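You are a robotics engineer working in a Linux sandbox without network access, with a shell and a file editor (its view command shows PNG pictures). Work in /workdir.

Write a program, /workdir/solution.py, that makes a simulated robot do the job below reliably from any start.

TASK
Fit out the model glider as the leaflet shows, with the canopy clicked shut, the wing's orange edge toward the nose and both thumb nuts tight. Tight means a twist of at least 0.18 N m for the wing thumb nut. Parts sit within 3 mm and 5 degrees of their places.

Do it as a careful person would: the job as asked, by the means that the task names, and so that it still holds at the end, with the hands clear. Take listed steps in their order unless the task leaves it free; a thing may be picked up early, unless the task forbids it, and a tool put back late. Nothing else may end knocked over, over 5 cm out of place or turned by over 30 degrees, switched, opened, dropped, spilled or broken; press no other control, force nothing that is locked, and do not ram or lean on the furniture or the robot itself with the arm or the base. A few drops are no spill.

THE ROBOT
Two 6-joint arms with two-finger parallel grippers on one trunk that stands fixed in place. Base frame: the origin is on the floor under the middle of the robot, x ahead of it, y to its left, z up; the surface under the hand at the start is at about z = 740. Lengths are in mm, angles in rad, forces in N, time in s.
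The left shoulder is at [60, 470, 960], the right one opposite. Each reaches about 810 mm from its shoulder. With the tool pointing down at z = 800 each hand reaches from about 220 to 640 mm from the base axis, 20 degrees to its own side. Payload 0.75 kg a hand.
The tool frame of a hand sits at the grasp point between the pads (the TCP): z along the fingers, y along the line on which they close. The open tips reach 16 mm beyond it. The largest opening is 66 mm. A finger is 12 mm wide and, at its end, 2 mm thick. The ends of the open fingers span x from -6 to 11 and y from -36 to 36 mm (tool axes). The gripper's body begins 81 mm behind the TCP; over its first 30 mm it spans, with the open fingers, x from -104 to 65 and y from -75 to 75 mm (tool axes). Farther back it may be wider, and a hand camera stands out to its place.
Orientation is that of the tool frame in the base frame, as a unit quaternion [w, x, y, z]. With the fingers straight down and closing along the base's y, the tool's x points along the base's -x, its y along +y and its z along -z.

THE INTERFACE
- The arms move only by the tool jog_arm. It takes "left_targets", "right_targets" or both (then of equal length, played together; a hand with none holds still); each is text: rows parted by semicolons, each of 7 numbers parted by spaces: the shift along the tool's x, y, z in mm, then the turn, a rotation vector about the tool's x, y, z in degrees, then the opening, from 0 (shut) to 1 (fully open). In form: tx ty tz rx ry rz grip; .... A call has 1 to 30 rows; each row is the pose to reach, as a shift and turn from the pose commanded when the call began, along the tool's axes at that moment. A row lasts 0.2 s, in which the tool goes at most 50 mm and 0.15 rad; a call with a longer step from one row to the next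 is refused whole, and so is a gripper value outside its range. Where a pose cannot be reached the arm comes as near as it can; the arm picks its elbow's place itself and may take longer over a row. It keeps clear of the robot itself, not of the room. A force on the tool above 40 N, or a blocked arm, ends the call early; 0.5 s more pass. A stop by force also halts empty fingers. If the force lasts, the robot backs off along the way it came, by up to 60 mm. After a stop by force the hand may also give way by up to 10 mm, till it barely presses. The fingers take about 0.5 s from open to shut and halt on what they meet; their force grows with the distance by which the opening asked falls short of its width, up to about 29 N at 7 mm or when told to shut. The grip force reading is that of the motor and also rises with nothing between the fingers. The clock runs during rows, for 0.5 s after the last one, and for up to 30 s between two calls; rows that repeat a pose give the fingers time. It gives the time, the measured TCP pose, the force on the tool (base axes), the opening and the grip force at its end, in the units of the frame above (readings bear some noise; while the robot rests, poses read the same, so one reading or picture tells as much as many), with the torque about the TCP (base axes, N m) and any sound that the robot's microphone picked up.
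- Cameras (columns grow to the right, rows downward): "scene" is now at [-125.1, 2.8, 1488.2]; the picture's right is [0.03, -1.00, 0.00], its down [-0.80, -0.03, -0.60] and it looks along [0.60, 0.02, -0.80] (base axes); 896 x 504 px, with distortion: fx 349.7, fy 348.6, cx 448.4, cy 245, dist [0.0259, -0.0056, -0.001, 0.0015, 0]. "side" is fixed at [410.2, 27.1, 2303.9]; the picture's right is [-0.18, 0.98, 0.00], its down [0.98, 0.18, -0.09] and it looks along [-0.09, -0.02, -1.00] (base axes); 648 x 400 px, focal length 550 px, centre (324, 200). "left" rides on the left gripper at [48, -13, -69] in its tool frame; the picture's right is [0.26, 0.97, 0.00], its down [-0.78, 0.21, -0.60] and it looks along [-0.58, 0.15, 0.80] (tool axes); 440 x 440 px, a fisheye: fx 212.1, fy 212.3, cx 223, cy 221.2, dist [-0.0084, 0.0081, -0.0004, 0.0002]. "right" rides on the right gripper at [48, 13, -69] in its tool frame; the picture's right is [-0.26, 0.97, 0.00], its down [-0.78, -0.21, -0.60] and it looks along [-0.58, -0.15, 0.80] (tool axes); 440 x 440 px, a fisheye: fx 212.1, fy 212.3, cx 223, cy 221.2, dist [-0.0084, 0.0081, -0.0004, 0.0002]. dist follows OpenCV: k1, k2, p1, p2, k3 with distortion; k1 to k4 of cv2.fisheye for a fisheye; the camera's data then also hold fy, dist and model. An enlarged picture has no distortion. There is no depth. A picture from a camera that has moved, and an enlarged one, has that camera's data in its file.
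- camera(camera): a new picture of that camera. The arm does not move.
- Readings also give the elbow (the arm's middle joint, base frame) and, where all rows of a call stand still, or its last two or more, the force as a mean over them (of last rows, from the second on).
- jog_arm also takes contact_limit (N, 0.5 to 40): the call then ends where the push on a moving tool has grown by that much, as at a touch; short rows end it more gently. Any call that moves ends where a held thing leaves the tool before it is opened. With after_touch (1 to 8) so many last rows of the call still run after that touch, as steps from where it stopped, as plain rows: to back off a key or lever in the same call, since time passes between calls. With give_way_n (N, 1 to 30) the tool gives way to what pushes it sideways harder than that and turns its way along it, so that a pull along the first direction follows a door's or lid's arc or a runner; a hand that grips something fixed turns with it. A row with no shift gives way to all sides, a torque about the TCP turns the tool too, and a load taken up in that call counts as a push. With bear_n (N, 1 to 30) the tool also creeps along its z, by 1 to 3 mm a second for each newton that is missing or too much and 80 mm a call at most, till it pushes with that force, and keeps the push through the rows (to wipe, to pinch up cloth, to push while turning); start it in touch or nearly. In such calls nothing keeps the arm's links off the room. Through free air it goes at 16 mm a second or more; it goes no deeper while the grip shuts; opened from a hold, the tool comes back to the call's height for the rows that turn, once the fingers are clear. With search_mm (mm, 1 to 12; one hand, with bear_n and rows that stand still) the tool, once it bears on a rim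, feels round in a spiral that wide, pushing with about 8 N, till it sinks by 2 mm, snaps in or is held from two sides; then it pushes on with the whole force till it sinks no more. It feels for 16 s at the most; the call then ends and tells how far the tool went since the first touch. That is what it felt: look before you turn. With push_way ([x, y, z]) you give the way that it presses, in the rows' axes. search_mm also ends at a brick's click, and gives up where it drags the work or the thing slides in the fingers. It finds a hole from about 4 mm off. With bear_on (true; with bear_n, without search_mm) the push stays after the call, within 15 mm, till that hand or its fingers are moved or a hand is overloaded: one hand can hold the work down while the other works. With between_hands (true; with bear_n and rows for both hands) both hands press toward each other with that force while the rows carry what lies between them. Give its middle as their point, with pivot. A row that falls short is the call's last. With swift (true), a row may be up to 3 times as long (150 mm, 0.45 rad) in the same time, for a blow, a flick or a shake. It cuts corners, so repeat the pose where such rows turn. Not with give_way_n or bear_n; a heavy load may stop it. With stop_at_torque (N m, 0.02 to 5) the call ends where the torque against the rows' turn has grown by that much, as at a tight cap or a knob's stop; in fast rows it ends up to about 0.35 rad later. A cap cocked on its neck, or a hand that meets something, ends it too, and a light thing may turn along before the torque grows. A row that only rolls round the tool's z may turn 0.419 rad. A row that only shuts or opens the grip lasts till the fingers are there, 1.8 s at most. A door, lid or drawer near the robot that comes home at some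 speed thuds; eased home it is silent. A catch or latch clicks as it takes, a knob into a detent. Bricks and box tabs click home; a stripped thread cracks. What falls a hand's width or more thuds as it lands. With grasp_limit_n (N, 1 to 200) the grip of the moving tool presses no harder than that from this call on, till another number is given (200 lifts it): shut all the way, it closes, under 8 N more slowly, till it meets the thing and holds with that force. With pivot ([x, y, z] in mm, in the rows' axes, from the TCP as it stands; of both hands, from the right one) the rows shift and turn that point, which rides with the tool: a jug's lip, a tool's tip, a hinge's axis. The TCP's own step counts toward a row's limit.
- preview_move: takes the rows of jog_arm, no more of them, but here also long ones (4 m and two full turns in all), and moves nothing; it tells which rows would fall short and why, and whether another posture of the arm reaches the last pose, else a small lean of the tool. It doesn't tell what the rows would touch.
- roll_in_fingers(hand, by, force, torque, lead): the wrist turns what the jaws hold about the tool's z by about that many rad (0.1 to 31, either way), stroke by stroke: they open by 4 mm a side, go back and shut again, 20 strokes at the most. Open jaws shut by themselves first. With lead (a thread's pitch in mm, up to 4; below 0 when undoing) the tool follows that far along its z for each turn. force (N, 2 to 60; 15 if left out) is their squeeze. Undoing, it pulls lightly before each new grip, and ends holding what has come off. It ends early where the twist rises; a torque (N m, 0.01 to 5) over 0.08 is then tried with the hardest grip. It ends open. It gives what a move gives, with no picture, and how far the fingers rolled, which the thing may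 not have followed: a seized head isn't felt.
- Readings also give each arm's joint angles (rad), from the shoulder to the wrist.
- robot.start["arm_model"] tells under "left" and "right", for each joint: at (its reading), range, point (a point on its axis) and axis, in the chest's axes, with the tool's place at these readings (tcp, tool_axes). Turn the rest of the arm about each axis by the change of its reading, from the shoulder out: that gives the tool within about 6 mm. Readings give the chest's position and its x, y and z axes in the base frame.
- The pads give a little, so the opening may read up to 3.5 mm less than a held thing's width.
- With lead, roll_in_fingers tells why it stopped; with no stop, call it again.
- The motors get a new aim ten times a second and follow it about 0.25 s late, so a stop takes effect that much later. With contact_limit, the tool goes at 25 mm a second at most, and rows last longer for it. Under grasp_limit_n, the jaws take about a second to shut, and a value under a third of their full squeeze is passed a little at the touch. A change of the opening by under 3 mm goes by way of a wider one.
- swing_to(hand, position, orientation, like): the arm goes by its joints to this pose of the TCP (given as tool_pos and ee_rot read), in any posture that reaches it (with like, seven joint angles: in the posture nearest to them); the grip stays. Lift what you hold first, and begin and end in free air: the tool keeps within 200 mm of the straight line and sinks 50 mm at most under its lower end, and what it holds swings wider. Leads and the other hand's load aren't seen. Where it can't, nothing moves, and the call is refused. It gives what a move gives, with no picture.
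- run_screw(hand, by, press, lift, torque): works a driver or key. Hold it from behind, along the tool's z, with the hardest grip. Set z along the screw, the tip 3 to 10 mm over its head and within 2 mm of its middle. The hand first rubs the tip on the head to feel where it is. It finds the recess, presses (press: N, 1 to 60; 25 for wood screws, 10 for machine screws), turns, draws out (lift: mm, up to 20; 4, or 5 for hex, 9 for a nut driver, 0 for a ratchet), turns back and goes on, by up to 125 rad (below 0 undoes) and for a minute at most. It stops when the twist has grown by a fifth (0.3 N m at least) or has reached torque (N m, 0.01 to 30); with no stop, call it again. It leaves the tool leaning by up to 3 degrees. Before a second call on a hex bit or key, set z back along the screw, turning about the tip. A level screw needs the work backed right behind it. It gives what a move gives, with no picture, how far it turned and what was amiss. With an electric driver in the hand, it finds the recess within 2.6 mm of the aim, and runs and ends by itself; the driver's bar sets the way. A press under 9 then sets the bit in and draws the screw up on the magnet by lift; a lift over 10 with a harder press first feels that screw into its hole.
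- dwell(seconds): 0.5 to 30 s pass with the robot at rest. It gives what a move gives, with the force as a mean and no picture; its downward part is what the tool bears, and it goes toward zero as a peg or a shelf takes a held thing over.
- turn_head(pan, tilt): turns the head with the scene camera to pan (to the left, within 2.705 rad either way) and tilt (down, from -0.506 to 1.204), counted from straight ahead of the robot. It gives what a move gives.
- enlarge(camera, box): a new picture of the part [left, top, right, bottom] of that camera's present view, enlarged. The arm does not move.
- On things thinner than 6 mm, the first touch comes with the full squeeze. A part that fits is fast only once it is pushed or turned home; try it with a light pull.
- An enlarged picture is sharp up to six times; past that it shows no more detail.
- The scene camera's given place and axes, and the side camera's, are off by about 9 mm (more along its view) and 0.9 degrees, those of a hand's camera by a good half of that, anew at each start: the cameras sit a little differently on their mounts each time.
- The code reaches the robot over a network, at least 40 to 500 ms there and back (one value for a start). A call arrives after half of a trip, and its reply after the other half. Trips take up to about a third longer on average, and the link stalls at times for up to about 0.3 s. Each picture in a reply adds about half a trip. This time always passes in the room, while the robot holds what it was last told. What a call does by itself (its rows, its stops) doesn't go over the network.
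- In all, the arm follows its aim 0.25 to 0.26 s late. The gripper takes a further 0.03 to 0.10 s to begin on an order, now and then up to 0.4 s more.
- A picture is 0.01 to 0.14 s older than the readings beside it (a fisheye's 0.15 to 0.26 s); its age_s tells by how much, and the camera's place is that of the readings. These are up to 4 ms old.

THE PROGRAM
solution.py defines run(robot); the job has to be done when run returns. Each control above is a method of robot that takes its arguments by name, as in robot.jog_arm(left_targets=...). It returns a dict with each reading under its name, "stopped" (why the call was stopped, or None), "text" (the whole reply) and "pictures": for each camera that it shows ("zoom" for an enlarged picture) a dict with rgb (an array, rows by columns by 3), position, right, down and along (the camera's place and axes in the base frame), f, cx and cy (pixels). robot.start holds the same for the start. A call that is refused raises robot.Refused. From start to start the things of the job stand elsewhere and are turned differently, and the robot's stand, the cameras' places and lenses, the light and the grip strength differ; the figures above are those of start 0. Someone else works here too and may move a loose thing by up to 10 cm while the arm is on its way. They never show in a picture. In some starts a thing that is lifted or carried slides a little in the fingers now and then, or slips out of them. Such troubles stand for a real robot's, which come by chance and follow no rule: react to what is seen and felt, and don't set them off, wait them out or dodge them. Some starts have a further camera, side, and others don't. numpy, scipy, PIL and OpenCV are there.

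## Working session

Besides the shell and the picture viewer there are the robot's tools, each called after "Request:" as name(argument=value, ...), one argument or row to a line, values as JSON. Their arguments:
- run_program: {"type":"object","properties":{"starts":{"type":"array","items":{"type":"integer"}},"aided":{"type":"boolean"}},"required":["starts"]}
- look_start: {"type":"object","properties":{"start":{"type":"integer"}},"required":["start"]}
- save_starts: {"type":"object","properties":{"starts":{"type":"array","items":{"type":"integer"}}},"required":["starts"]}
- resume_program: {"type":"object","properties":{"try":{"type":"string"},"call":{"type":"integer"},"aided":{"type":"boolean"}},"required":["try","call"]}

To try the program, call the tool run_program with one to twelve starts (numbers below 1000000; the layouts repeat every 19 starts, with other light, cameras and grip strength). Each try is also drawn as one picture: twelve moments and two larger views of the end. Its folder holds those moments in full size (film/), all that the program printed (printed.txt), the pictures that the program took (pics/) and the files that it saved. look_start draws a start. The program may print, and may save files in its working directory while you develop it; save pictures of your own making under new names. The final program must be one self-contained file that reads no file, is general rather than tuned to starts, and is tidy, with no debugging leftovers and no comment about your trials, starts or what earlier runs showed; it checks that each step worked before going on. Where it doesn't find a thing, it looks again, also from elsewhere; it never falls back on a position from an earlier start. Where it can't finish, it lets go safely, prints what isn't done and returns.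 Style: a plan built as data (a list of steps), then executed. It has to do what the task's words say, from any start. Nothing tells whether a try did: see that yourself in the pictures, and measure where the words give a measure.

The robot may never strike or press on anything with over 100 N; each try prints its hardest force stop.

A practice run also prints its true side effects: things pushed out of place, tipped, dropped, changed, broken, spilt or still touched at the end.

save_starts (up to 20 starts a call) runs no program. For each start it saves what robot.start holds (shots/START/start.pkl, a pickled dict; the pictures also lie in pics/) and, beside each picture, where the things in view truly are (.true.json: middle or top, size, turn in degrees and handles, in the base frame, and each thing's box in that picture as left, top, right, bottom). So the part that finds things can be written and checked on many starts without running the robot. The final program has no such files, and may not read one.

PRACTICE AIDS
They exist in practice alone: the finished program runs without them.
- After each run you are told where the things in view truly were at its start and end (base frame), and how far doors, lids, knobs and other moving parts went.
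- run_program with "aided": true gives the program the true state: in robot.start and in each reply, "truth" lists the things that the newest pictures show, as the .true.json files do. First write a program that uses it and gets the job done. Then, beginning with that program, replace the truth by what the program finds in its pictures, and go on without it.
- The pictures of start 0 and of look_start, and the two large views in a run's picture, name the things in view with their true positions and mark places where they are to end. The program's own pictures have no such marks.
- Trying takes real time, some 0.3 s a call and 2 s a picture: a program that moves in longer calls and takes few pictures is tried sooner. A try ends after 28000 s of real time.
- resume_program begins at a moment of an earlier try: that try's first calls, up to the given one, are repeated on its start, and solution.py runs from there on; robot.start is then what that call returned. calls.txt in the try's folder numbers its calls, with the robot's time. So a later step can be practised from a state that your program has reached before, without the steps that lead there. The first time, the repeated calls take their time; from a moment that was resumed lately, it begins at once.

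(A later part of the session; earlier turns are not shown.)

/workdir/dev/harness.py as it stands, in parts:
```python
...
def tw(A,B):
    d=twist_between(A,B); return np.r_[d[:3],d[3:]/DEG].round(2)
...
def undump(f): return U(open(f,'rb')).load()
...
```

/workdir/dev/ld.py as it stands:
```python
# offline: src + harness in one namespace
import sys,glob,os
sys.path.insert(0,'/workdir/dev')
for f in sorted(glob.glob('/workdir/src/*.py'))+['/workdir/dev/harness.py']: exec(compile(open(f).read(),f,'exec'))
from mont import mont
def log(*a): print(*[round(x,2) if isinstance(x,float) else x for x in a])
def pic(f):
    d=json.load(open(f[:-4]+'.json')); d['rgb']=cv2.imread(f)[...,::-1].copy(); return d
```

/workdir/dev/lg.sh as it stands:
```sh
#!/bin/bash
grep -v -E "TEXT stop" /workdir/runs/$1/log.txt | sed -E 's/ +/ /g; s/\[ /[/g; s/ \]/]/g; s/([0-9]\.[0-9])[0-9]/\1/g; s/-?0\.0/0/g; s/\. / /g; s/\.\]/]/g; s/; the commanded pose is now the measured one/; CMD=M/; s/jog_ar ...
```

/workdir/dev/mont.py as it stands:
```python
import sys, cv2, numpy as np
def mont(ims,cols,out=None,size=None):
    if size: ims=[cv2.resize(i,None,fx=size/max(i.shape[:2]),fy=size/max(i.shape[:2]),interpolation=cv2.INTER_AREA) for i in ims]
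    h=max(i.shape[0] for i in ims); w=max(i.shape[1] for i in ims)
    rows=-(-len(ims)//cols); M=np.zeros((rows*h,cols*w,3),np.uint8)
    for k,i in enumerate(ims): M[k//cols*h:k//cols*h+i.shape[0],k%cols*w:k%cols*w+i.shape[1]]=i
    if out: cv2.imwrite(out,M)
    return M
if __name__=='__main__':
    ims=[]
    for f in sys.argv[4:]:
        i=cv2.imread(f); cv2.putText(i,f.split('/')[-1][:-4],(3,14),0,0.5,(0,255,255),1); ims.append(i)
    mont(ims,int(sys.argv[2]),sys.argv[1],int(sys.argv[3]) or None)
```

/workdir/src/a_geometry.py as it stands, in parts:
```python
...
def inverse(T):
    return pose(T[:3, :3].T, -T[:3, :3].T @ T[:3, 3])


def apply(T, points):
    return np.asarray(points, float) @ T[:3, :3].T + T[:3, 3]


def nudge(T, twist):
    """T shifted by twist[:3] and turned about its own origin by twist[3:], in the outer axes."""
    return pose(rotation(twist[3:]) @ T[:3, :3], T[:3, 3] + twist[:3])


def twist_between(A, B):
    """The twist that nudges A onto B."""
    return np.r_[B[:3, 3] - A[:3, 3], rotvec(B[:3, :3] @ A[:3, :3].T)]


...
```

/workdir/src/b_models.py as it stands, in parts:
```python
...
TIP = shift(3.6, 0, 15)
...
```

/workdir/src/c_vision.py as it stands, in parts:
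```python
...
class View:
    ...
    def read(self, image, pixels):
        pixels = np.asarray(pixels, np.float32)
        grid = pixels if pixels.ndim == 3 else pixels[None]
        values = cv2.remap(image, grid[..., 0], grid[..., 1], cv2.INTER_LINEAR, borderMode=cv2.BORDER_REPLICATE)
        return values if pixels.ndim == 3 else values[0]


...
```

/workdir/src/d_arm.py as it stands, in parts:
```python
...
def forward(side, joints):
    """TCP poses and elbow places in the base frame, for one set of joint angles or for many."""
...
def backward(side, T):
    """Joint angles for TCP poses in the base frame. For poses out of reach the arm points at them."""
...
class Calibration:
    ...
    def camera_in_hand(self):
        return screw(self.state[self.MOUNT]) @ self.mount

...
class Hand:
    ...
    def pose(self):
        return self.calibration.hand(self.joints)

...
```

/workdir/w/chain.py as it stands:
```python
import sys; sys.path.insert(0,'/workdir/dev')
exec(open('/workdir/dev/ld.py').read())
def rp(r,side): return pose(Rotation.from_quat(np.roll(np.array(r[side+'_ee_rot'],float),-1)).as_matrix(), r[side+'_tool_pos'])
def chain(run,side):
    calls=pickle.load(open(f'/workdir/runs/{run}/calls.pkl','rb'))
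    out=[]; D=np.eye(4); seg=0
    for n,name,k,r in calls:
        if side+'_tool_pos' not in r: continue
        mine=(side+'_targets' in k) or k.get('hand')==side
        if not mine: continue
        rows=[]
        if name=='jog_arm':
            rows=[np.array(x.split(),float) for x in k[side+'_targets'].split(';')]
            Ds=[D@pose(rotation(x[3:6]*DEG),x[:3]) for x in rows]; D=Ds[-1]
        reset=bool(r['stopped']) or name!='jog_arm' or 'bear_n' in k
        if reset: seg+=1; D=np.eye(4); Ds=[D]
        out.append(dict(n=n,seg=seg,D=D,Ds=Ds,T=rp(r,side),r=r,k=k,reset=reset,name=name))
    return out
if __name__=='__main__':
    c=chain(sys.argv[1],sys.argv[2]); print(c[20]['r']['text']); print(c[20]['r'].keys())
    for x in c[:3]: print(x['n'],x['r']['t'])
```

```bash
cd /workdir; cat > w/an1.py <<'EOF'
exec(open('/workdir/w/chain.py').read().split("if __name__")[0])
from scipy.optimize import least_squares
def jac(side,q):
    T=forward(side,q)[0]; return np.array([twist_between(T,forward(side,q+1e-6*e)[0])/1e-6 for e in np.eye(6)]).T
def prep(run,side):
    c=chain(run,side)
    for x in c:
        r=x['r']; x['q']=np.array(r[side+'_joint angles'])[[0,1,3,4,5,6]]; x['qi']=backward(side,x['T'])
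        J=jac(side,x['q']); f=np.array(r.get(side+'_mean force',r[side+'_wrist_force'])); x['mean']=side+'_mean force' in r
        x['tau']=-J.T@np.r_[f/1000,r[side+'_wrist_torque']]
    return c
if __name__=='__main__':
  run,side=sys.argv[1:3]
  c=prep(run,side); print('ik-read',np.std([x['q']-x['qi'] for x in c],0)*1000,np.mean([x['q']-x['qi'] for x in c],0)*1000)
  c0=[x for x in c if x['seg']==int(sys.argv[3])]
  D=np.array([x['D'] for x in c0]); q=np.array([x['q'] for x in c0]); tau=np.array([x['tau'] for x in c0])
  C0=c0[0]['T']@inverse(D[0])
  def lead(p): return (backward(side,nudge(C0,p[:6])@D)-q)*1000
  def res(p): return ((lead(p)-p[12:18]-tau*p[6:12])).ravel()
  s=least_squares(res,np.r_[np.zeros(6),np.ones(6),np.zeros(6)],loss='soft_l1',x_scale='jac'); p=s.x
  print(p); L=lead(p); R=res(p).reshape(-1,6); print('std',R.std(0))
  for x,l,t,r,dq in list(zip(c0,L,tau,R,np.diff(q,axis=0,prepend=q[:1])*1000))[:int(sys.argv[4])]: print(x['n'],'dq',dq.round().astype(int),'lead',l.round().astype(int),'res',r.round().astype(int),len(x['Ds']))
EOF
python3 w/an1.py 011_start0 left 0 70
```

```text
ik-read [0.65 0.97 1.54 1.22 1.65 1.32] [ 0.02 -0.14  0.15  0.22 -0.24 -0.86]
[  2.25   0.6    1.87  -0.    -0.01   0.01   9.02   8.18   2.12  -1.46  -0.55  50.17 -14.48 -14.13  -5.2   -3.16  -0.02   0.83]
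std [ 4.25 10.92  4.73  3.04  4.6   4.08]
2 dq [0 0 0 0 0 0] lead [-7 -1 -8 -4 -1  9] res [ 4 -1 -6 -1  0  6] 8
4 dq [-356 -225  407  112   49 -368] lead [-13 -17  -3   0   5  -1] res [ 2 -6 -2  3  6  3] 7
6 dq [-531 -613  342  -37   75 -260] lead [-20 -16   1  -3  -3 -11] res [-6 -6  1  0 -2 -7] 9
12 dq [ 398  361  553   23 -704  201] lead [-5  5  6 -4 -8 -2] res [ 7 11  8  0 -8  0] 10
15 dq [ 14 -24  11   0 -14  14] lead [-10 -11   0  -5   0   5] res [ 0  3  0 -1  1  0] 3
18 dq [-101  436 -435   98  643 -135] lead [-22   1 -11  -4   6  -4] res [-4 17 -1 -1  5  0] 6
21 dq [ 14 -40  65 -16 -82  26] lead [-12  -1  -6  -7   2   6] res [-2 10 -4 -3  2  1] 3
24 dq [  2  16   3   2 -56  -3] lead [-11  -5   2  -9   1  -3] res [ 1  3  5 -5  1 -1] 2
25 dq [  3  71   4   0 -70 -16] lead [-13  -3   0  -9   1   0] res [-1  5  4 -6  1  4] 5
27 dq [ 0  2  0  3 -7  0] lead [-13  -5   0  -7   2   0] res [ 0  4  4 -4  2  1] 2
28 dq [-9  0  0  0 -5 -3] lead [-20  -5   0  -5   0  -4] res [-3  2  3 -2  0  0] 3
29 dq [0 0 0 0 0 0] lead [-20  -5   0   0   0  -6] res [-4  7  6  3  0 -4] 2
30 dq [ 0  0  0  2 -2 -2] lead [-20  -5   0  -2   2  -4] res [-6  2  4  1  2  1] 1
31 dq [  0 -84   3  -4  79   9] lead [-20 -22   2  -6   7   7] res [-4 -3  3 -3  8  3] 4
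32 dq [   91   273  -372   711    45 -2589] lead [-11  -5 -16   2   9  -1] res [11 13 -5  7  8  2] 25
34 dq [  9  47   0   9 -30 -34] lead [-6 -7 -5 -2  1  4] res [ 6 -3  1  1  0  7] 5
35 dq [  2   0   0  12 -10  -6] lead [-8 -7 -5 -2 -6 -2] res [ 2 -5  0  1 -6 -1] 3
36 dq [  3  -6   0 -11  -7   4] lead [-11 -28  -4  -4  -3   6] res [-2 -2  0  0 -3 -1] 5
37 dq [ 2 -1 -1 -5 -4  5] lead [-13 -27  -4  -3  -7   4] res [-1 -1  2  1 -7 -3] 3
38 dq [ 0 -2  0  0 -7  0] lead [-13 -25  -4  -3   0   4] res [-6 -1  0  0  1  7] 1
39 dq [   0 -105    8  -24   61   72] lead [-13 -29   7   1   0   5] res [-11  -5   7   3   2   0] 5
40 dq [ 0 -2  4  3  0  0] lead [-13 -27   3  -2   0   5] res [-9 -5  3  0  2 -1] 1
41 dq [ 372 -240  138 -841 -432 3968] lead [-12  -1  -5  -4   0  -1] res [-2  3 -1 -1  0 -3] 28
44 dq [-25  40 -13  42 -25 -62] lead [-23  -2 -11   0   0 -11] res [ -6  16   0   3  -1 -10] 3
45 dq [-5  3 -1  1 11 -9] lead [-22   0 -10  -1  -1  -5] res [-9 17  0  2 -1  0] 3
46 dq [  0  58  12  -1 -79  14] lead [-20  -2   4   1  -6  -7] res [ -6   0   8   4  -6 -12] 6
48 dq [  0   2   5  15  -9 -30] lead [-20  -4   2  -7   0   2] res [-2  0  4 -4  0  5] 2
49 dq [ -2   0   2 -12  -5   9] lead [-18  -4   0  -5   3  10] res [ 0  0  2 -2  3  7] 2
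50 dq [0 0 0 5 9 3] lead [-18  -4   0   3  -6   7] res [-3  5  6  7 -7  1] 2
51 dq [ 0  0  2  7 -5  2] lead [-18  -4  -2  -4  -1   5] res [-2  2  1 -1 -1 -1] 1
52 dq [  0 -63  -9  -8  69  14] lead [-18 -28 -15  -2   4   3] res [ 0 10 -6  1  4  1] 5
53 dq [  68  181 -621  -49  437  887] lead [-10 -10 -11  -4  -2   6] res [ 3 18  3 -1 -3  1] 11
55 dq [  0   0  20   0 -46   5] lead [ -9 -11   8  -2  -6   0] res [ 3 -4 11  1 -6 -3] 3
56 dq [  0  18  16   2 -10  -4] lead [ -7 -10   1  -4  -6  -4] res [ 8  6  9 -1 -6 -5] 6
57 dq [ 4 -9  2 -2 -9 -1] lead [ -9 -35  -1  -3  -2  -4] res [  3 -13  -1   0  -1  -2] 8
58 dq [ 1 -5  0 -4  0  1] lead [-10 -33  -1  -3  -2   7] res [  5 -13  -3   0   0   1] 2
60 dq [ 0 -2  5  0 -5  0] lead [-10 -31  -1  -6   2   9] res [  3 -12  -3  -3   4   5] 3
61 dq [  0  -2  14   0 -12   0] lead [-10 -29  -3  -9  -1  13] res [  3 -14  -5  -5   1   8] 3
62 dq [  0   0   0 -10   3  13] lead [-10 -29  -3  -2  -9   3] res [ 0 -4  2  2 -9 -2] 2
64 dq [  4   0   0 -16  -3   0] lead [ -5 -29  -3  -9  -6   3] res [ 7  1  3 -5 -6  7] 3
65 dq [  7   2   7 -10 -11   7] lead [ -7  -1 -10  -7   5   5] res [ 5 10 -3 -3  4  1] 7
66 dq [0 3 0 0 7 1] lead [ -7  -2 -10  -7   1   6] res [ 5 17  0 -4  0  2] 2
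68 dq [ 14   2   0 -35   5  21] lead [ -6  -4 -10  -5   9   3] res [ 5  5 -4 -1  9 -1] 2
69 dq [  2  30 -57  -4  65   0] lead [ -6   2 -31  -1  14  -9] res [  1  31 -16   2  13  -5] 4
70 dq [  3   7 -16   0  12  -5] lead [ -9  -1 -25  -1   8  -6] res [  2  31 -10   2   7  -3] 2
72 dq [-24   3  -7  60  -3 -47] lead [-18  -4  -8  -1   4 -10] res [ 0  7 -3  2  4 -9] 6
73 dq [-2  0  3  0 -4 -9] lead [-16  -4   4   0  -9  -4] res [  0 -27   1   3  -9   0] 5
75 dq [  0   2 -49   3  46  -3] lead [-16 -26  -3  -3 -10  -1] res [  1   6   8   0 -11   3] 7
77 dq [   0  -31  110   -3 -107    7] lead [-16 -38   6  -3  -5   0] res [  4 -18   4   0  -3   0] 7
78 dq [  0 -20   7  10  -3 -11] lead [-16 -31  -1  -4  -4  -1] res [  1 -13  -2  -1  -2   0] 4
79 dq [  0   0   2  -7 -11   4] lead [-16 -31  -3  -7   2   7] res [  1 -13  -5  -4   4   4] 2
81 dq [-2  0  5 -2  4  3] lead [-14 -31  -3  -9  -2   6] res [  1 -14  -4  -6  -1   2] 3
82 dq [  0  -1   2   0 -13   4] lead [-14 -30   2  -2  -3   2] res [  3 -12   1   2  -1  -4] 2
83 dq [ 0  0  4 -1 -1 -2] lead [-14 -30   1   1  -3  -6] res [ -2 -13   0   4  -2   1] 2
85 dq [ 0  0  8 10 14  4] lead [-22 -30  -7   3   3   4] res [ -3 -10  -7   6   5  -2] 3
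86 dq [ -7  -2   2  11 -25   6] lead [-19 -28  -9  -6  -3   0] res [ 0  0 -4 -3 -3  2] 4
87 dq [ 0  0 -2 -4 -1 -8] lead [-20 -28  -7  -2  -4 -10] res [-4 -3 -2  0 -4 -2] 2
89 dq [ 0  0  0  0 -4  0] lead [-19 -30  -3  -2   0  -8] res [-3 -8 -1  0  1 -4] 2
90 dq [ 0  0  2  2  9 -2] lead [-19 -30  -5  -1  -5  -8] res [ 1 -2 -1  2 -4 -6] 2
91 dq [  0  -2   0   0 -18   0] lead [-19 -28  -5   0   1  -8] res [-1 -3 -3  3  3 -5] 2
93 dq [-10   0   0  31   0 -16] lead [-19 -28  -8  -1   2  -6] res [-1  1 -2  2  2 -3] 6
```

```bash
cd /workdir; cat > w/an2.py <<'EOF'
exec(open('/workdir/w/an1.py').read().split("if __name__")[0])
run,side,seg,a,b=sys.argv[1],sys.argv[2],int(sys.argv[3]),int(sys.argv[4]),int(sys.argv[5])
c=prep(run,side); c0=[x for x in c if x['seg']==seg and a<=x['n']<=b]
C0=c0[0]['T']@inverse(c0[0]['D'])
prev=None
for x in c0:
    qc=backward(side,C0@x['D']); l=(qc-x['q'])*1000
    if prev is not None: print('%3d %2d'%(x['n'],len(x['Ds'])),' | '.join('%4d %4d %4d %5.2f'%((qc[j]-prev[0][j])*1000,(x['q'][j]-prev[1][j])*1000,l[j],x['tau'][j]) for j in (0,1,2,4)))
    prev=qc,x['q']
EOF
python3 w/an2.py 011_start8 left 0 24 47;  python3 w/an2.py 011_start8 left 0 86 142
```

```text
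Traceback (most recent call last):
  File "/workdir/w/an2.py", line 1, in <module>
    exec(open('/workdir/w/an1.py').read().split("if __name__")[0])
    ~~~~^^^^^^^^^^^^^^^^^^^^^^^^^^^^^^^^^^^^^^^^^^^^^^^^^^^^^^^^^^
  File "<string>", line 1
    exec(open('/workdir/w/chain.py').read().split("
                                                  ^
SyntaxError: unterminated string literal (detected at line 1)
Traceback (most recent call last):
  File "/workdir/w/an2.py", line 1, in <module>
    exec(open('/workdir/w/an1.py').read().split("if __name__")[0])
    ~~~~^^^^^^^^^^^^^^^^^^^^^^^^^^^^^^^^^^^^^^^^^^^^^^^^^^^^^^^^^^
  File "<string>", line 1
    exec(open('/workdir/w/chain.py').read().split("
                                                  ^
SyntaxError: unterminated string literal (detected at line 1)
```

```bash
cd /workdir; python3 - <<'EOF'
a=open('w/chain.py').read().split("if __name__")[0]; b=open('w/an1.py').read().split('\n',1)[1].split("if __name__")[0]
open('w/ch.py','w').write(a+b)
s=open('w/an2.py').read().split('\n',1)[1]; open('w/an2.py','w').write("exec(open('/workdir/w/ch.py').read())\n"+s)
EOF
python3 w/an2.py 011_start8 left 0 24 47;  python3 w/an2.py 011_start8 left 0 86 142
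```

```text
 26  4    0   -2    1 -0.06 |    9   13   -4  1.17 |   45   28   16  1.04 |  -48  -44   -5  0.24
 27  3    6    5    2  0.41 |    0    0   -4  0.54 |    0    2   14 -1.02 |   -8   -2  -11 -1.05
 28  6    0    0    2 -0.03 |  -25    0  -29 -0.80 |    0    4    9  2.00 |   -5  -12   -4  1.94
 29  3    0    0    2 -0.24 |   -8  -10  -27 -1.09 |    0    0    9  2.10 |    0   -3   -1  2.29
 31  4    0    0    2 -0.38 |    0   -3  -24  0.09 |   21   23    7  3.66 |  -17  -15   -2  2.85
 32  3    0    2    0  0.05 |   -7   -6  -25 -0.84 |    0    2    5  1.98 |   -8   -7   -3  1.94
 33  2    0    0    0  0.02 |    0   -3  -22 -0.15 |    0    0    4  2.97 |   -2   -6    0  2.40
 35  6    0    0    0  0.43 |   26    2    1 -0.06 |    0    6    0 -1.41 |    0    2   -1 -1.17
 36  3    0    0    0  0.24 |    6   10   -2 -0.97 |  -14  -18    2 -3.40 |    0    6   -7 -2.26
 37  3    0    0    0  0.26 |    2    0    0  0.80 |    0    2    0  1.46 |   14   -2    8  0.77
 39  3    0    0    0  0.66 |    0    2   -1  0.02 |   -1    0    0 -1.49 |    8   14    3 -1.14
 40  3    0    0    0  0.20 |    7    3    2 -0.71 |  -14   -8   -6 -3.18 |   10   10    4 -2.33
 41  2    0    0    0 -0.07 |    3    4    1 -1.04 |   -7   -9   -4 -3.48 |    0    4    0 -2.30
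 43  4    0    0    0  0.26 |    5    8    0 -1.18 |   -1   -7    1 -3.58 |    0    2   -2 -2.34
 44  5    0    0    0  0.23 |    8    4    3  1.11 |    0    0    1 -0.01 |    6    0    4 -0.62
 45  4    0   -2    2  0.76 |    4    9    0 -0.44 |    0   -4    5 -2.38 |   -1    2    0 -1.69
 47  4    0    2    0  0.34 |    5    3    1  0.89 |    0    0    5 -0.46 |  -10   -6   -3 -0.87
 88  4  -17  -12   -6 -0.24 |   18   18    2  1.48 |   24   23   -1  1.21 |  -41  -42    5  0.16
102  5   13    3    4  0.30 |    0    2    0 -0.82 |  -24  -14  -11 -2.30 |   10   15    0 -1.25
104  3    4    7    1  0.69 |    0    2   -2  0.05 |    0    0  -11 -0.55 |  -21  -26    5 -0.48
105  3    0    0    1 -0.10 |    0    0   -2  0.06 |   -1    0  -12 -0.26 |   27   21   11 -0.12
106  2    0    0    1 -0.01 |    0    0   -2 -0.29 |    0    0  -12 -0.12 |    1    4    9  0.10
108  3    0    2    0  0.14 |    0    0   -2 -0.18 |    0    0  -12 -0.36 |  -21  -18    5 -0.26
109  3    0    0    0 -0.10 |    0    0   -2  0.11 |   -1    0  -14 -0.72 |   20   16   10 -0.46
110  2    0    0    0  0.64 |    0    0   -2 -0.92 |    0   -2  -13 -2.75 |    0    6    3 -1.41
112  3    0    0    0 -0.45 |    0    0   -2 -0.58 |    0   -5   -8 -2.43 |  -13   -6   -3 -1.48
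113  4    0    0    0  0.21 |   10    5    3  0.51 |    0    0   -8 -1.00 |   10   -3    9 -0.85
114  3    0    0    0  0.50 |    0    4    0 -0.51 |  -14   -8  -13 -2.77 |   19   21    7 -1.59
116  4    2    0    2  0.22 |    0    0    0  0.18 |    0   -4   -8 -0.96 |  -17  -10    0 -0.82
117  5    3    5    1  0.62 |    0    1   -1  0.17 |    0    0   -8 -0.01 |   12    5    7 -0.11
118  4    4    0    6  0.45 |    0    0   -1 -0.00 |    0    0   -8 -0.35 |  -12   -7    1 -0.38
120  5  -35  -24   -5 -0.41 |  -38  -16  -23 -0.36 |   41   32    0  2.36 |  -12  -11    1  1.61
122  4   16    9    2 -0.01 |   -5  -10  -18 -0.32 |    0    6   -6  2.57 |  -16  -26   11  1.70
123  4    0    0    2 -0.13 |    0    0  -19 -0.33 |   16    8    1  2.38 |    0    8    3  1.74
124  2    1    0    3  0.26 |    0    0  -19 -0.13 |    0    2    0  2.27 |   -9   -7    1  1.45
126  3    3    3    3  0.05 |    0   -2  -17 -0.62 |    0    0    0  0.31 |  -20  -17   -2  0.36
127  2    0    0    3  0.54 |    0    0  -17 -0.37 |    0    2   -2  1.84 |   10    3    4  1.37
128  2    0    2    1  0.10 |    0    0  -17 -0.64 |    0    0   -2  0.86 |    1    2    4  0.87
130  3    0    0    2  0.04 |    0    0  -17 -0.50 |    0    0   -2  1.19 |  -16  -14    2  0.88
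131  3    0    0    2  0.28 |    0    0  -17  0.09 |    0    2   -4  2.44 |   17    7   13  1.60
132  2    0    0    2  0.60 |    0   -2  -15 -0.82 |    0    1   -5 -0.00 |    1   12    2  0.36
134  3    0    0    2  0.11 |    0    0  -15 -0.22 |    0    0   -5  1.40 |  -25  -24    1  0.91
135  3    0    0    2 -0.01 |    0    0  -15 -0.40 |    0    0   -5  2.17 |   18   10    9  1.64
136  2    0    0    2  0.25 |    0    0  -15 -0.27 |    0    0   -5  1.46 |    2    6    6  1.04
138  4    0    2    0  0.06 |    0   -2  -13 -0.70 |    0    0   -5  0.33 |  -14   -9    0  0.36
139  3    0    0    0 -0.04 |    0    0  -13 -0.61 |    0    0   -5  1.50 |    8    3    5  1.24
140  5    7    5    2  0.17 |    0    0  -13 -0.49 |    0    0   -5  0.37 |  -11   -8    2  0.43
141  4    4    0    7  0.58 |    0    0  -13 -0.11 |    0    0   -5  0.67 |   -6   -4    0  0.52
```

```bash
cd /workdir; cat dev/e6.py; cat > w/an3.py <<'EOF'
exec(open('/workdir/w/ch.py').read())
run,side,a,b=sys.argv[1],sys.argv[2],int(sys.argv[3]),int(sys.argv[4])
c=prep(run,side); c0=[x for x in c if a<=x['n']<=b]
prev=None;seg=-1
for x in c0:
    if x['seg']!=seg: C0=x['T']@inverse(x['D']); seg=x['seg']; print('seg')
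    qc=backward(side,C0@x['D']); l=(qc-x['q'])*1000
    if prev is not None: print('%3d %2d %5.1f'%(x['n'],len(x['Ds']),x['r']['t']),' | '.join('%4.0f %4.0f %3.0f'%((qc[j]-prev[0][j])*1000,(x['q'][j]-prev[1][j])*1000,l[j]) for j in range(6)))
    prev=qc,x['q']
EOF
python3 w/an3.py 010_start0 right 0 70
```

```text
def run(robot):
    robot=Rec(robot); world=World(robot); world.find_board(robot.start['pictures']['scene'])
    L,R=world.hands.values()
    travel(world,L,shift(0,130,170)@turn(Z,-90*DEG)@turn(Y,np.pi),rest=1)
    travel(world,R,shift(30,-100,170)@turn(Z,20*DEG)@turn(Y,np.pi-15*DEG),rest=1)
    def jog(tag,rows,**k):
        t='; '.join(' '.join('%.3f'%v for v in list(r)+[0]*(6-len(r))+[1]) for r in rows)
        robot.jog_arm(left_targets=t,right_targets=t,**k); robot.calls[-1][2]['tag']=tag
    for i in range(4): jog('zero',[(0,0,0)])
    for ax in range(3):
        e=np.eye(3)[ax]
        for s in (1,-1):
            for i in range(9): jog('step%d'%ax,[s*e*1.0])
    for i in range(6): jog('updown',[(0,0,-10),(0,0,-10),(0,0,-5),(0,0,0)])
    for i in range(6): jog('updownslow',[(0,0,-10),(0,0,-10)]+[(0,0,-z) for z in range(9,-1,-1)])
    for i in range(6):
        jog('kick',[np.random.randn(3)*8]); 
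        jog('dither',[np.array([1,1,1,.15,.15,.15])*a*(-1)**k for k,a in enumerate([8,7,6,5,4,3,2,1,0])])
    for i in range(8): jog('descend',[(0,0,1),(0,0,2),(0,0,3)])
    for i in range(3): robot.dwell(seconds=2)
    robot.save()
seg
  3  1   7.5    0    0  -0 |    0    0  -1 |    0    2   0 |    0    0  -2 |    0    0  -3 |    0    0   2
  4  1   8.3    0   -2   2 |    0    0  -1 |    0    0   0 |    0    0  -2 |    0    0  -3 |    0    0   2
  5  1   9.2    0    0   2 |    0    0  -1 |    0    0   0 |    0    0  -2 |    0    0  -3 |    0    0   2
  6  1  10.1    0    0   2 |    0    0  -1 |    0    0   0 |    0    0  -2 |    0   -1  -2 |    0    0   2
  7  1  11.0    1    0   3 |   -2    0  -4 |    5    3   2 |   -0    0  -2 |   -2    0  -4 |    1    0   3
  8  1  11.9    1    0   4 |   -2    0  -6 |    5    2   4 |   -0    0  -3 |   -2    0  -6 |    1    0   5
  9  1  12.7    1    0   4 |   -2    0  -8 |    5    7   2 |   -0    0  -3 |   -2   -4  -4 |    1    0   6
 10  1  13.6    1    0   5 |   -2    0 -11 |    5    0   6 |   -0    0  -4 |   -2    0  -6 |    1    0   7
 11  1  14.5    1    0   6 |   -2    0 -13 |    5    7   4 |   -0    0  -4 |   -2   -2  -6 |    1    0   9
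 12  1  15.4    1    0   7 |   -2    0 -16 |    5    2   7 |   -0    0  -5 |   -2   -1  -7 |    1    5   5
 13  1  16.3    1    0   8 |   -2    0 -18 |    5    2   9 |   -0   -2  -3 |   -2    0  -9 |    1    0   6
 14  1  17.1    1    0   9 |   -2    0 -21 |    5    8   6 |   -0    0  -4 |   -2   -6  -5 |    1    2   6
 15  1  18.0    1    0  10 |   -2   -3 -20 |    5    6   4 |   -0    0  -4 |   -2    0  -7 |    1    1   6
 16  1  18.9   -1    0   9 |    2    0 -18 |   -5    0  -0 |    0    0  -4 |    2    0  -5 |   -1    0   5
 17  1  19.8   -1    0   8 |    2    0 -15 |   -5    0  -5 |    0    0  -3 |    2    2  -5 |   -1    0   3
 18  1  20.7   -1    0   7 |    2    0 -13 |   -5    0  -9 |    0    0  -3 |    2    2  -5 |   -1    0   2
 19  1  21.5   -1    0   6 |    2    0 -10 |   -5   -4 -10 |    0    0  -2 |    2    2  -5 |   -1    0   1
 20  1  22.4   -1    0   5 |    2    0  -8 |   -5   -5 -10 |    0    0  -2 |    2    3  -6 |   -1    0  -1
 21  1  23.3   -1    0   4 |    2    0  -5 |   -5   -5  -9 |    0    0  -1 |    2    4  -8 |   -1    0  -2
 22  1  24.2   -1    0   4 |    2    0  -3 |   -5   -2 -12 |    0    0  -1 |    2    0  -6 |   -1    0  -3
 23  1  25.1   -1    0   3 |    2    0  -1 |   -5   -9  -7 |    0    0  -0 |    2    3  -7 |   -1   -1  -4
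 24  1  25.9   -1    0   2 |    2    0   2 |   -5   -3  -9 |    0    0  -0 |    2    4  -9 |   -1   -2  -3
 25  1  26.8    2    0   4 |    1    2   1 |   -2   -2  -9 |   -1    0  -1 |    1    0  -8 |    2    0  -1
 26  1  27.7    2    0   6 |    1    3  -1 |   -2   -4  -7 |   -1    0  -1 |    1    0  -7 |    2    0   2
 27  1  28.6    2    0   8 |    1    0   1 |   -2   -1  -7 |   -1    0  -2 |    1    3  -9 |    2    0   4
 28  1  29.5    2    0  10 |    1    2  -0 |   -2   -2  -7 |   -1    0  -2 |    1    0  -8 |    2    0   6
 29  1  30.4    2    0  13 |    1    0   1 |   -2   -2  -7 |   -1    0  -3 |    1    2  -9 |    2    3   5
 30  1  31.3    2    2  13 |    1    0   2 |   -2    0  -9 |   -1    0  -3 |    1    0  -8 |    2    2   6
 31  1  32.2    2    0  15 |    1    0   4 |   -2    0 -11 |   -1    0  -4 |    1    0  -7 |    2    0   8
 32  1  33.1    2    3  14 |    1    2   3 |   -2   -2 -11 |   -1    0  -4 |    1    0  -7 |    2    4   6
 33  1  34.0    2    2  14 |    1    1   3 |   -2   -1 -12 |   -1    0  -5 |    1    0  -6 |    2    1   8
 34  1  34.9   -2    0  12 |   -1    0   2 |    2   -2  -8 |    1    0  -4 |   -1   -2  -5 |   -2    0   5
 35  1  35.7   -2    0  10 |   -1    2  -1 |    2    0  -6 |    1   -2  -2 |   -1    0  -5 |   -2    0   3
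 36  1  36.6   -2    0   8 |   -1    0  -3 |    2    0  -4 |    1    0  -1 |   -1    0  -6 |   -2    0   1
 37  1  37.5   -2    0   6 |   -1    0  -4 |    2    0  -2 |    1    0  -1 |   -1    0  -7 |   -2    0  -2
 38  1  38.4   -2    0   3 |   -1    0  -5 |    2    0  -0 |    1    0  -0 |   -1    0  -8 |   -2   -1  -3
 39  1  39.3   -2    0   1 |   -1    0  -6 |    2    0   2 |    1    2  -2 |   -1    0  -9 |   -2   -6   1
 40  1  40.1   -2   -3   2 |   -1    0  -8 |    2    2   1 |    1    0  -1 |   -1   -3  -7 |   -2   -1  -0
 41  1  41.0   -2    0  -0 |   -1    0  -9 |    2    0   3 |    1    0  -1 |   -1    0  -8 |   -2    0  -3
 42  1  41.9   -2   -2  -0 |   -1   -2  -8 |    2    1   4 |    1    0  -0 |   -1    0  -9 |   -2   -2  -3
 43  1  42.8   -0   -2   2 |    2    0  -6 |    1    2   3 |   -0    2  -2 |   -3    0 -11 |    0   -3  -0
 44  1  43.7   -0    0   1 |    2    0  -4 |    1    0   3 |   -0    0  -2 |   -3   -4 -10 |    0    0   0
 45  1  44.5   -0    0   1 |    2    0  -3 |    1    0   4 |   -0    0  -2 |   -2    0 -12 |    0    0   0
 46  1  45.4   -0   -1   2 |    2    0  -1 |    1    0   5 |   -0    0  -3 |   -2   -5 -10 |    0    0   0
 47  1  46.3   -0    0   2 |    2    0   1 |    1    0   5 |   -0    0  -3 |   -2   -4  -8 |    0    0   0
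 48  1  47.2   -0    0   1 |    2    2   1 |    1    0   6 |   -0    0  -3 |   -2   -1 -10 |    0    0   0
 49  1  48.1   -0    0   1 |    2    2   1 |    1    2   4 |   -0    0  -3 |   -2   -2 -10 |    0    0   1
 50  1  48.9   -0    0   1 |    2    0   3 |    1    0   5 |   -0    0  -3 |   -2   -2 -11 |    0    0   1
 51  1  49.8   -0    0   1 |    2    3   2 |    1    0   6 |   -0    0  -3 |   -2   -3 -10 |    0    0   1
 52  1  50.7    0    0   1 |   -2    0  -0 |   -1    0   5 |    0    0  -3 |    2    0  -8 |   -0    0   1
 53  1  51.6    0    0   1 |   -2    0  -2 |   -1    0   4 |    0    0  -3 |    2    1  -6 |   -0    0   1
 54  1  52.5    0   -2   3 |   -2    0  -4 |   -1    0   4 |    0    0  -3 |    2    4  -8 |   -0    0   0
 55  1  53.4    0    0   4 |   -2    0  -6 |   -1    0   3 |    0    0  -3 |    2    3  -8 |   -0    0   0
 56  1  54.2    0    0   4 |   -2    0  -8 |   -1    0   3 |    0    0  -3 |    2    0  -6 |   -0    0   0
 57  1  55.1    0    0   4 |   -2    0 -10 |   -1    0   2 |    0    0  -2 |    2    4  -7 |   -0    0   0
 58  1  56.0    0    0   4 |   -2    0 -11 |   -1    0   1 |    0    0  -2 |    2    2  -7 |   -0    0   0
 59  1  56.9    0    0   5 |   -2    0 -13 |   -1    0   1 |    0    0  -2 |    3    5  -9 |   -0    0  -0
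 60  1  57.8    0    0   5 |   -2    0 -15 |   -1    0   0 |    0    0  -2 |    3    2  -9 |   -0    0  -0
 61  4  59.2    0    0   5 |    0  -12  -3 |    0    0   0 |    0    0  -2 |    0    0  -9 |    0   -2   2
 62  4  60.7    0    0   5 |    0    0  -3 |    0    0   0 |    0    0  -2 |    0    1 -10 |    0    0   2
 63  4  62.2    0    0   5 |    0    0  -3 |    0    0   0 |    0    0  -2 |    0    2 -12 |    0    0   2
 64  4  63.7    0    0   5 |    0    0  -3 |    0    0   0 |    0    0  -2 |    0   -2 -10 |    0    0   2
 65  4  65.2    0    0   5 |    0   -2  -1 |    0    0   0 |    0    0  -2 |    0    2 -12 |    0    0   2
 66  4  66.6    0    0   5 |    0    0  -1 |    0   -2   2 |    0    0  -2 |    0   -2 -10 |    0    0   2
 67 12  69.7    0    0   5 |    0    0  -1 |    0    0   2 |    0    0  -2 |    0   -1  -9 |    0    0   2
 68 12  72.8    0    0   5 |    0    0  -1 |    0    0   2 |    0    2  -4 |    0    3 -12 |    0    0   2
 69 12  75.9    0    0   5 |    0    0  -1 |    0    0   2 |    0    0  -4 |    0   -3  -9 |    0    0   2
 70 12  79.0    0    0   5 |    0    0  -1 |    0    0   2 |    0    0  -4 |    0    3 -12 |    0    0   2
```

```bash
cd /workdir; ls runs/011_start0/ck | head -80 | tr '\n' ' '; python3 dev/mont.py w/m.png 3 620 runs/011_start0/ck/look00{59,67,71}.jpg runs/011_start0/ck/look0{176,210,273}.jpg
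```

```text
con0014_ballast.jpg con0017_ballast.jpg con0020_ballast.jpg con0023_ballast.jpg con0043_ballast.jpg con0152_battery.jpg con0219_logger.jpg con0222_logger.jpg con0332_canopy.jpg look0005.jpg look0005.pkl look0010.jpg look0010.pkl look0013.jpg look0013.pkl look0016.jpg look0016.pkl look0019.jpg look0019.pkl look0022.jpg look0022.pkl look0026.jpg look0026.pkl look0033.jpg look0033.pkl look0042.jpg look0042.pkl look0047.jpg look0047.pkl look0054.jpg look0054.pkl look0059.jpg look0059.pkl look0063.jpg look0063.pkl look0067.jpg look0067.pkl look0071.jpg look0071.pkl look0074.jpg look0074.pkl look0076.jpg look0076.pkl look0080.jpg look0080.pkl look0084.jpg look0084.pkl look0088.jpg look0088.pkl look0092.jpg look0092.pkl look0094.jpg look0094.pkl look0096.jpg look0096.pkl look0098.jpg look0098.pkl look0102.jpg look0102.pkl look0106.jpg look0106.pkl look0110.jpg look0110.pkl look0114.jpg look0114.pkl look0116.jpg look0116.pkl look0118.jpg look0118.pkl look0122.jpg look0122.pkl look0126.jpg look0126.pkl look0130.jpg look0130.pkl look0134.jpg look0134.pkl look0138.jpg look0138.pkl look0140.jpg 
```

View /workdir/w/m.png

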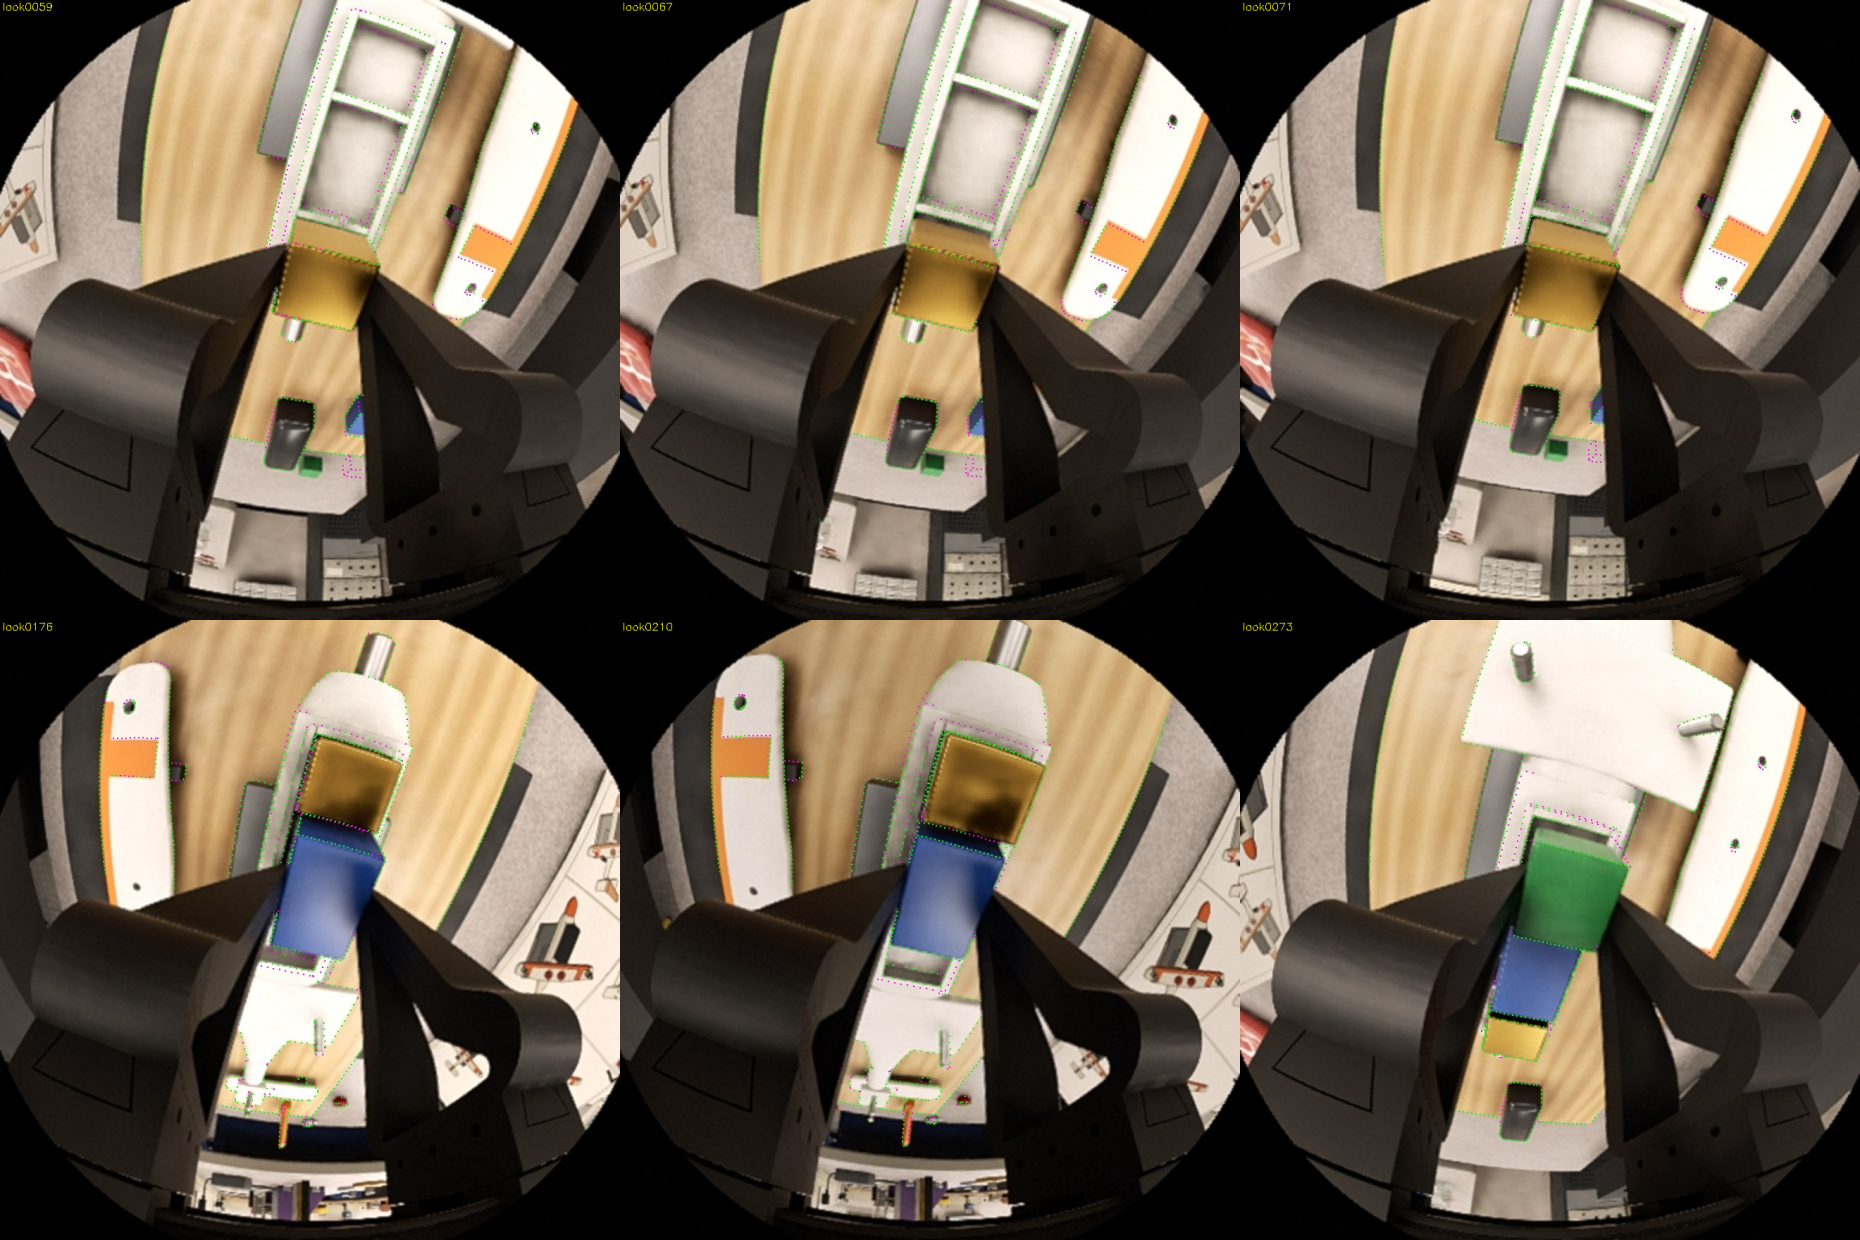

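```bash
cd /workdir; cat > w/h1.py <<'EOF'
exec(open('/workdir/dev/ld.py').read())
for n in sys.argv[2:]:
    w,side,v=undump(f'/workdir/runs/{sys.argv[1]}/ck/look{int(n):04d}.pkl'); h=w.hands[side]
    print(n,h.holding.name,'hold mid',apply(h.hold,h.holding.kind.centre),'z axis',h.hold[:3,2],'x axis',h.hold[:3,0],'handz',h.pose()[:3,2],'mount',tw(inverse(TIP)@h.given_mount,h.calibration.camera_in_hand()))
EOF
python3 w/h1.py 011_start0 54 59 63 67 71 74 140 144 163 176 210 232 237 273; dev/lg.sh 011_start0 | grep -E "look l" | sed -n 8,18p | cut -c1-200
```

```text
54 ballast hold mid [-0.36  0.   -0.64] z axis [ 0.01 -0.   -1.  ] x axis [-0.01  1.   -0.  ] handz [-0.01 -0.   -1.  ] mount [ 1.04 -1.23 -1.73  0.42  0.01 -0.39]
59 ballast hold mid [-1.26 -0.06 -0.83] z axis [ 0.01 -0.   -1.  ] x axis [-0.01  1.   -0.  ] handz [ 0.01 -0.02 -1.  ] mount [ 1.03 -1.26 -1.72  0.41 -0.   -0.39]
63 ballast hold mid [-0.49 -0.08 -0.69] z axis [ 0.02 -0.   -1.  ] x axis [-0.01  1.   -0.  ] handz [ 0.02 -0.01 -1.  ] mount [ 1.05 -1.27 -1.71  0.4  -0.01 -0.39]
67 ballast hold mid [ 2.   -0.06 -3.84] z axis [-0.03 -0.01 -1.  ] x axis [-0.    1.   -0.01] handz [ 0.03  0.01 -1.  ] mount [ 1.05 -1.28 -1.71  0.4  -0.01 -0.39]
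71 ballast hold mid [ 1.51 -0.93 -3.93] z axis [-0.06 -0.03 -1.  ] x axis [ 0.    1.   -0.03] handz [ 0.03  0.07 -1.  ] mount [ 1.05 -1.28 -1.71  0.4  -0.01 -0.39]
74 ballast hold mid [ 0.22 -1.19 -2.64] z axis [-0.   -0.02 -1.  ] x axis [ 0.02  1.   -0.02] handz [-0.01  0.03 -1.  ] mount [ 1.06 -1.28 -1.71  0.4  -0.02 -0.39]
140 ballast hold mid [-0.75 -0.14 -1.46] z axis [ 0.07 -0.   -1.  ] x axis [ 0.  1. -0.] handz [-0.   -0.09 -1.  ] mount [ 1.05 -1.29 -1.72  0.41 -0.02 -0.39]
144 ballast hold mid [-0.86 -0.13 -1.47] z axis [ 0.07 -0.   -1.  ] x axis [ 0.  1. -0.] handz [ 0.   -0.09 -1.  ] mount [ 1.05 -1.3  -1.72  0.4  -0.02 -0.39]
163 battery hold mid [-0.18 -0.01  2.92] z axis [-0.01  0.01 -1.  ] x axis [0.01 1.   0.01] handz [ 0.01 -0.   -1.  ] mount [ 0.97 -1.3  -1.71  0.46 -0.1  -0.38]
176 battery hold mid [-2.06  0.15  4.19] z axis [-0.   -0.01 -1.  ] x axis [ 0.    1.   -0.01] handz [ 0.02  0.   -1.  ] mount [ 0.86 -1.18 -1.76  0.49 -0.09 -0.39]
210 battery hold mid [-2.06  0.22  4.16] z axis [-0.01 -0.01 -1.  ] x axis [ 0.    1.   -0.01] handz [ 0.01 -0.03 -1.  ] mount [ 0.86 -1.12 -1.76  0.51 -0.1  -0.39]
232 logger hold mid [ 0.99 -0.    0.03] z axis [ 0.13 -0.   -0.99] x axis [0.01 1.   0.  ] handz [-0.01 -0.13 -0.99] mount [ 0.84 -1.11 -1.69  0.51 -0.11 -0.39]
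237 logger hold mid [ 2.36  0.03 -3.79] z axis [ 0.14 -0.01 -0.99] x axis [ 0.    1.   -0.01] handz [-0.01 -0.13 -0.99] mount [ 0.8  -1.13 -1.72  0.51 -0.1  -0.39]
273 logger hold mid [ 3.17 -0.95 -4.89] z axis [ 0.11  0.04 -0.99] x axis [-0.01  1.    0.04] handz [-0.02 -0.13 -0.99] mount [ 0.77 -1.13 -1.74  0.5  -0.1  -0.39]
[33 54] look l d [-0.8 0 0.7 -0.3 0.3 -0.3] fus [-0.1 -1.2 -0.1] sup 0.6 hold [0.5 0.3 0 -0.2 0.2 0] 0.6
[42 72] look l d [0.7 0.7 -0.4 -0.1 -0.1 0.1] fus [-0.4 -1.6 0] sup 0.4
[47 77] look l d [0 0.1 -0.5 0 0 -0.1] fus [-0.3 -1.7 0] sup 0.5
[54 88] look l d [-0.1 0.4 0 0 0 -0] fus [-0.3 -1.8 0] sup 0.5 hold [0 0.9 0.1 0.3 0 0] 0.6
[59 95] look l d [0 0 0.1 0 0 -0] fus [-0.3 -1.8 0] sup 0.5 hold [0 -0.7 -0.1 0.2 0 0] 0.7
[63 100] look l d [0.1 0.1 0 0 0 0] fus [-0.3 -1.9 0] sup 0.5 hold [-0.1 -3.0 3.1 -2.9 0.3 0.1] 0.6
[67 105] look l d [-0.1 0 -0.1 0 0 0] fus [-0.2 -1.9 0] sup 0.6 hold [0.6 0.1 0.1 -1.8 0.8 0.3] 0.6
[71 109] look l d [0.1 0 0.1 0 0 0] fus [-0.3 -1.8 0] sup 0.6 hold [0.4 2.1 -1.1 3.5 -0.6 1.1] 0.6
[74 113] look l d [-0.1 0 0 0 0 0] fus [-0.1 -1.9 0] sup 0.5 hold [-0.2 0 -0.1 0 0 0] 0.4
[76 116] look l d [0 0.1 0 0 0 0] fus [-0.2 -2.0 0] sup 0.5 hold [0 0.1 -0.1 0 0 0] 0.6
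[80 122] look l d [-0.2 0.1 -0.1 0 0 0] fus [-0.2 -1.9 0] sup 0.6 hold [-0.1 -0.2 -0.1 0 -0.1 0] 0.6
```

```bash
cd /workdir; python3 dev/mont.py w/m.png 3 620 runs/011_start0/ck/con00{14,20,43}_ballast.jpg runs/011_start0/ck/con0152_battery.jpg runs/011_start0/ck/con0222_logger.jpg runs/011_start0/ck/seat0149_ballast.jpg
```

```text
(no output)
```

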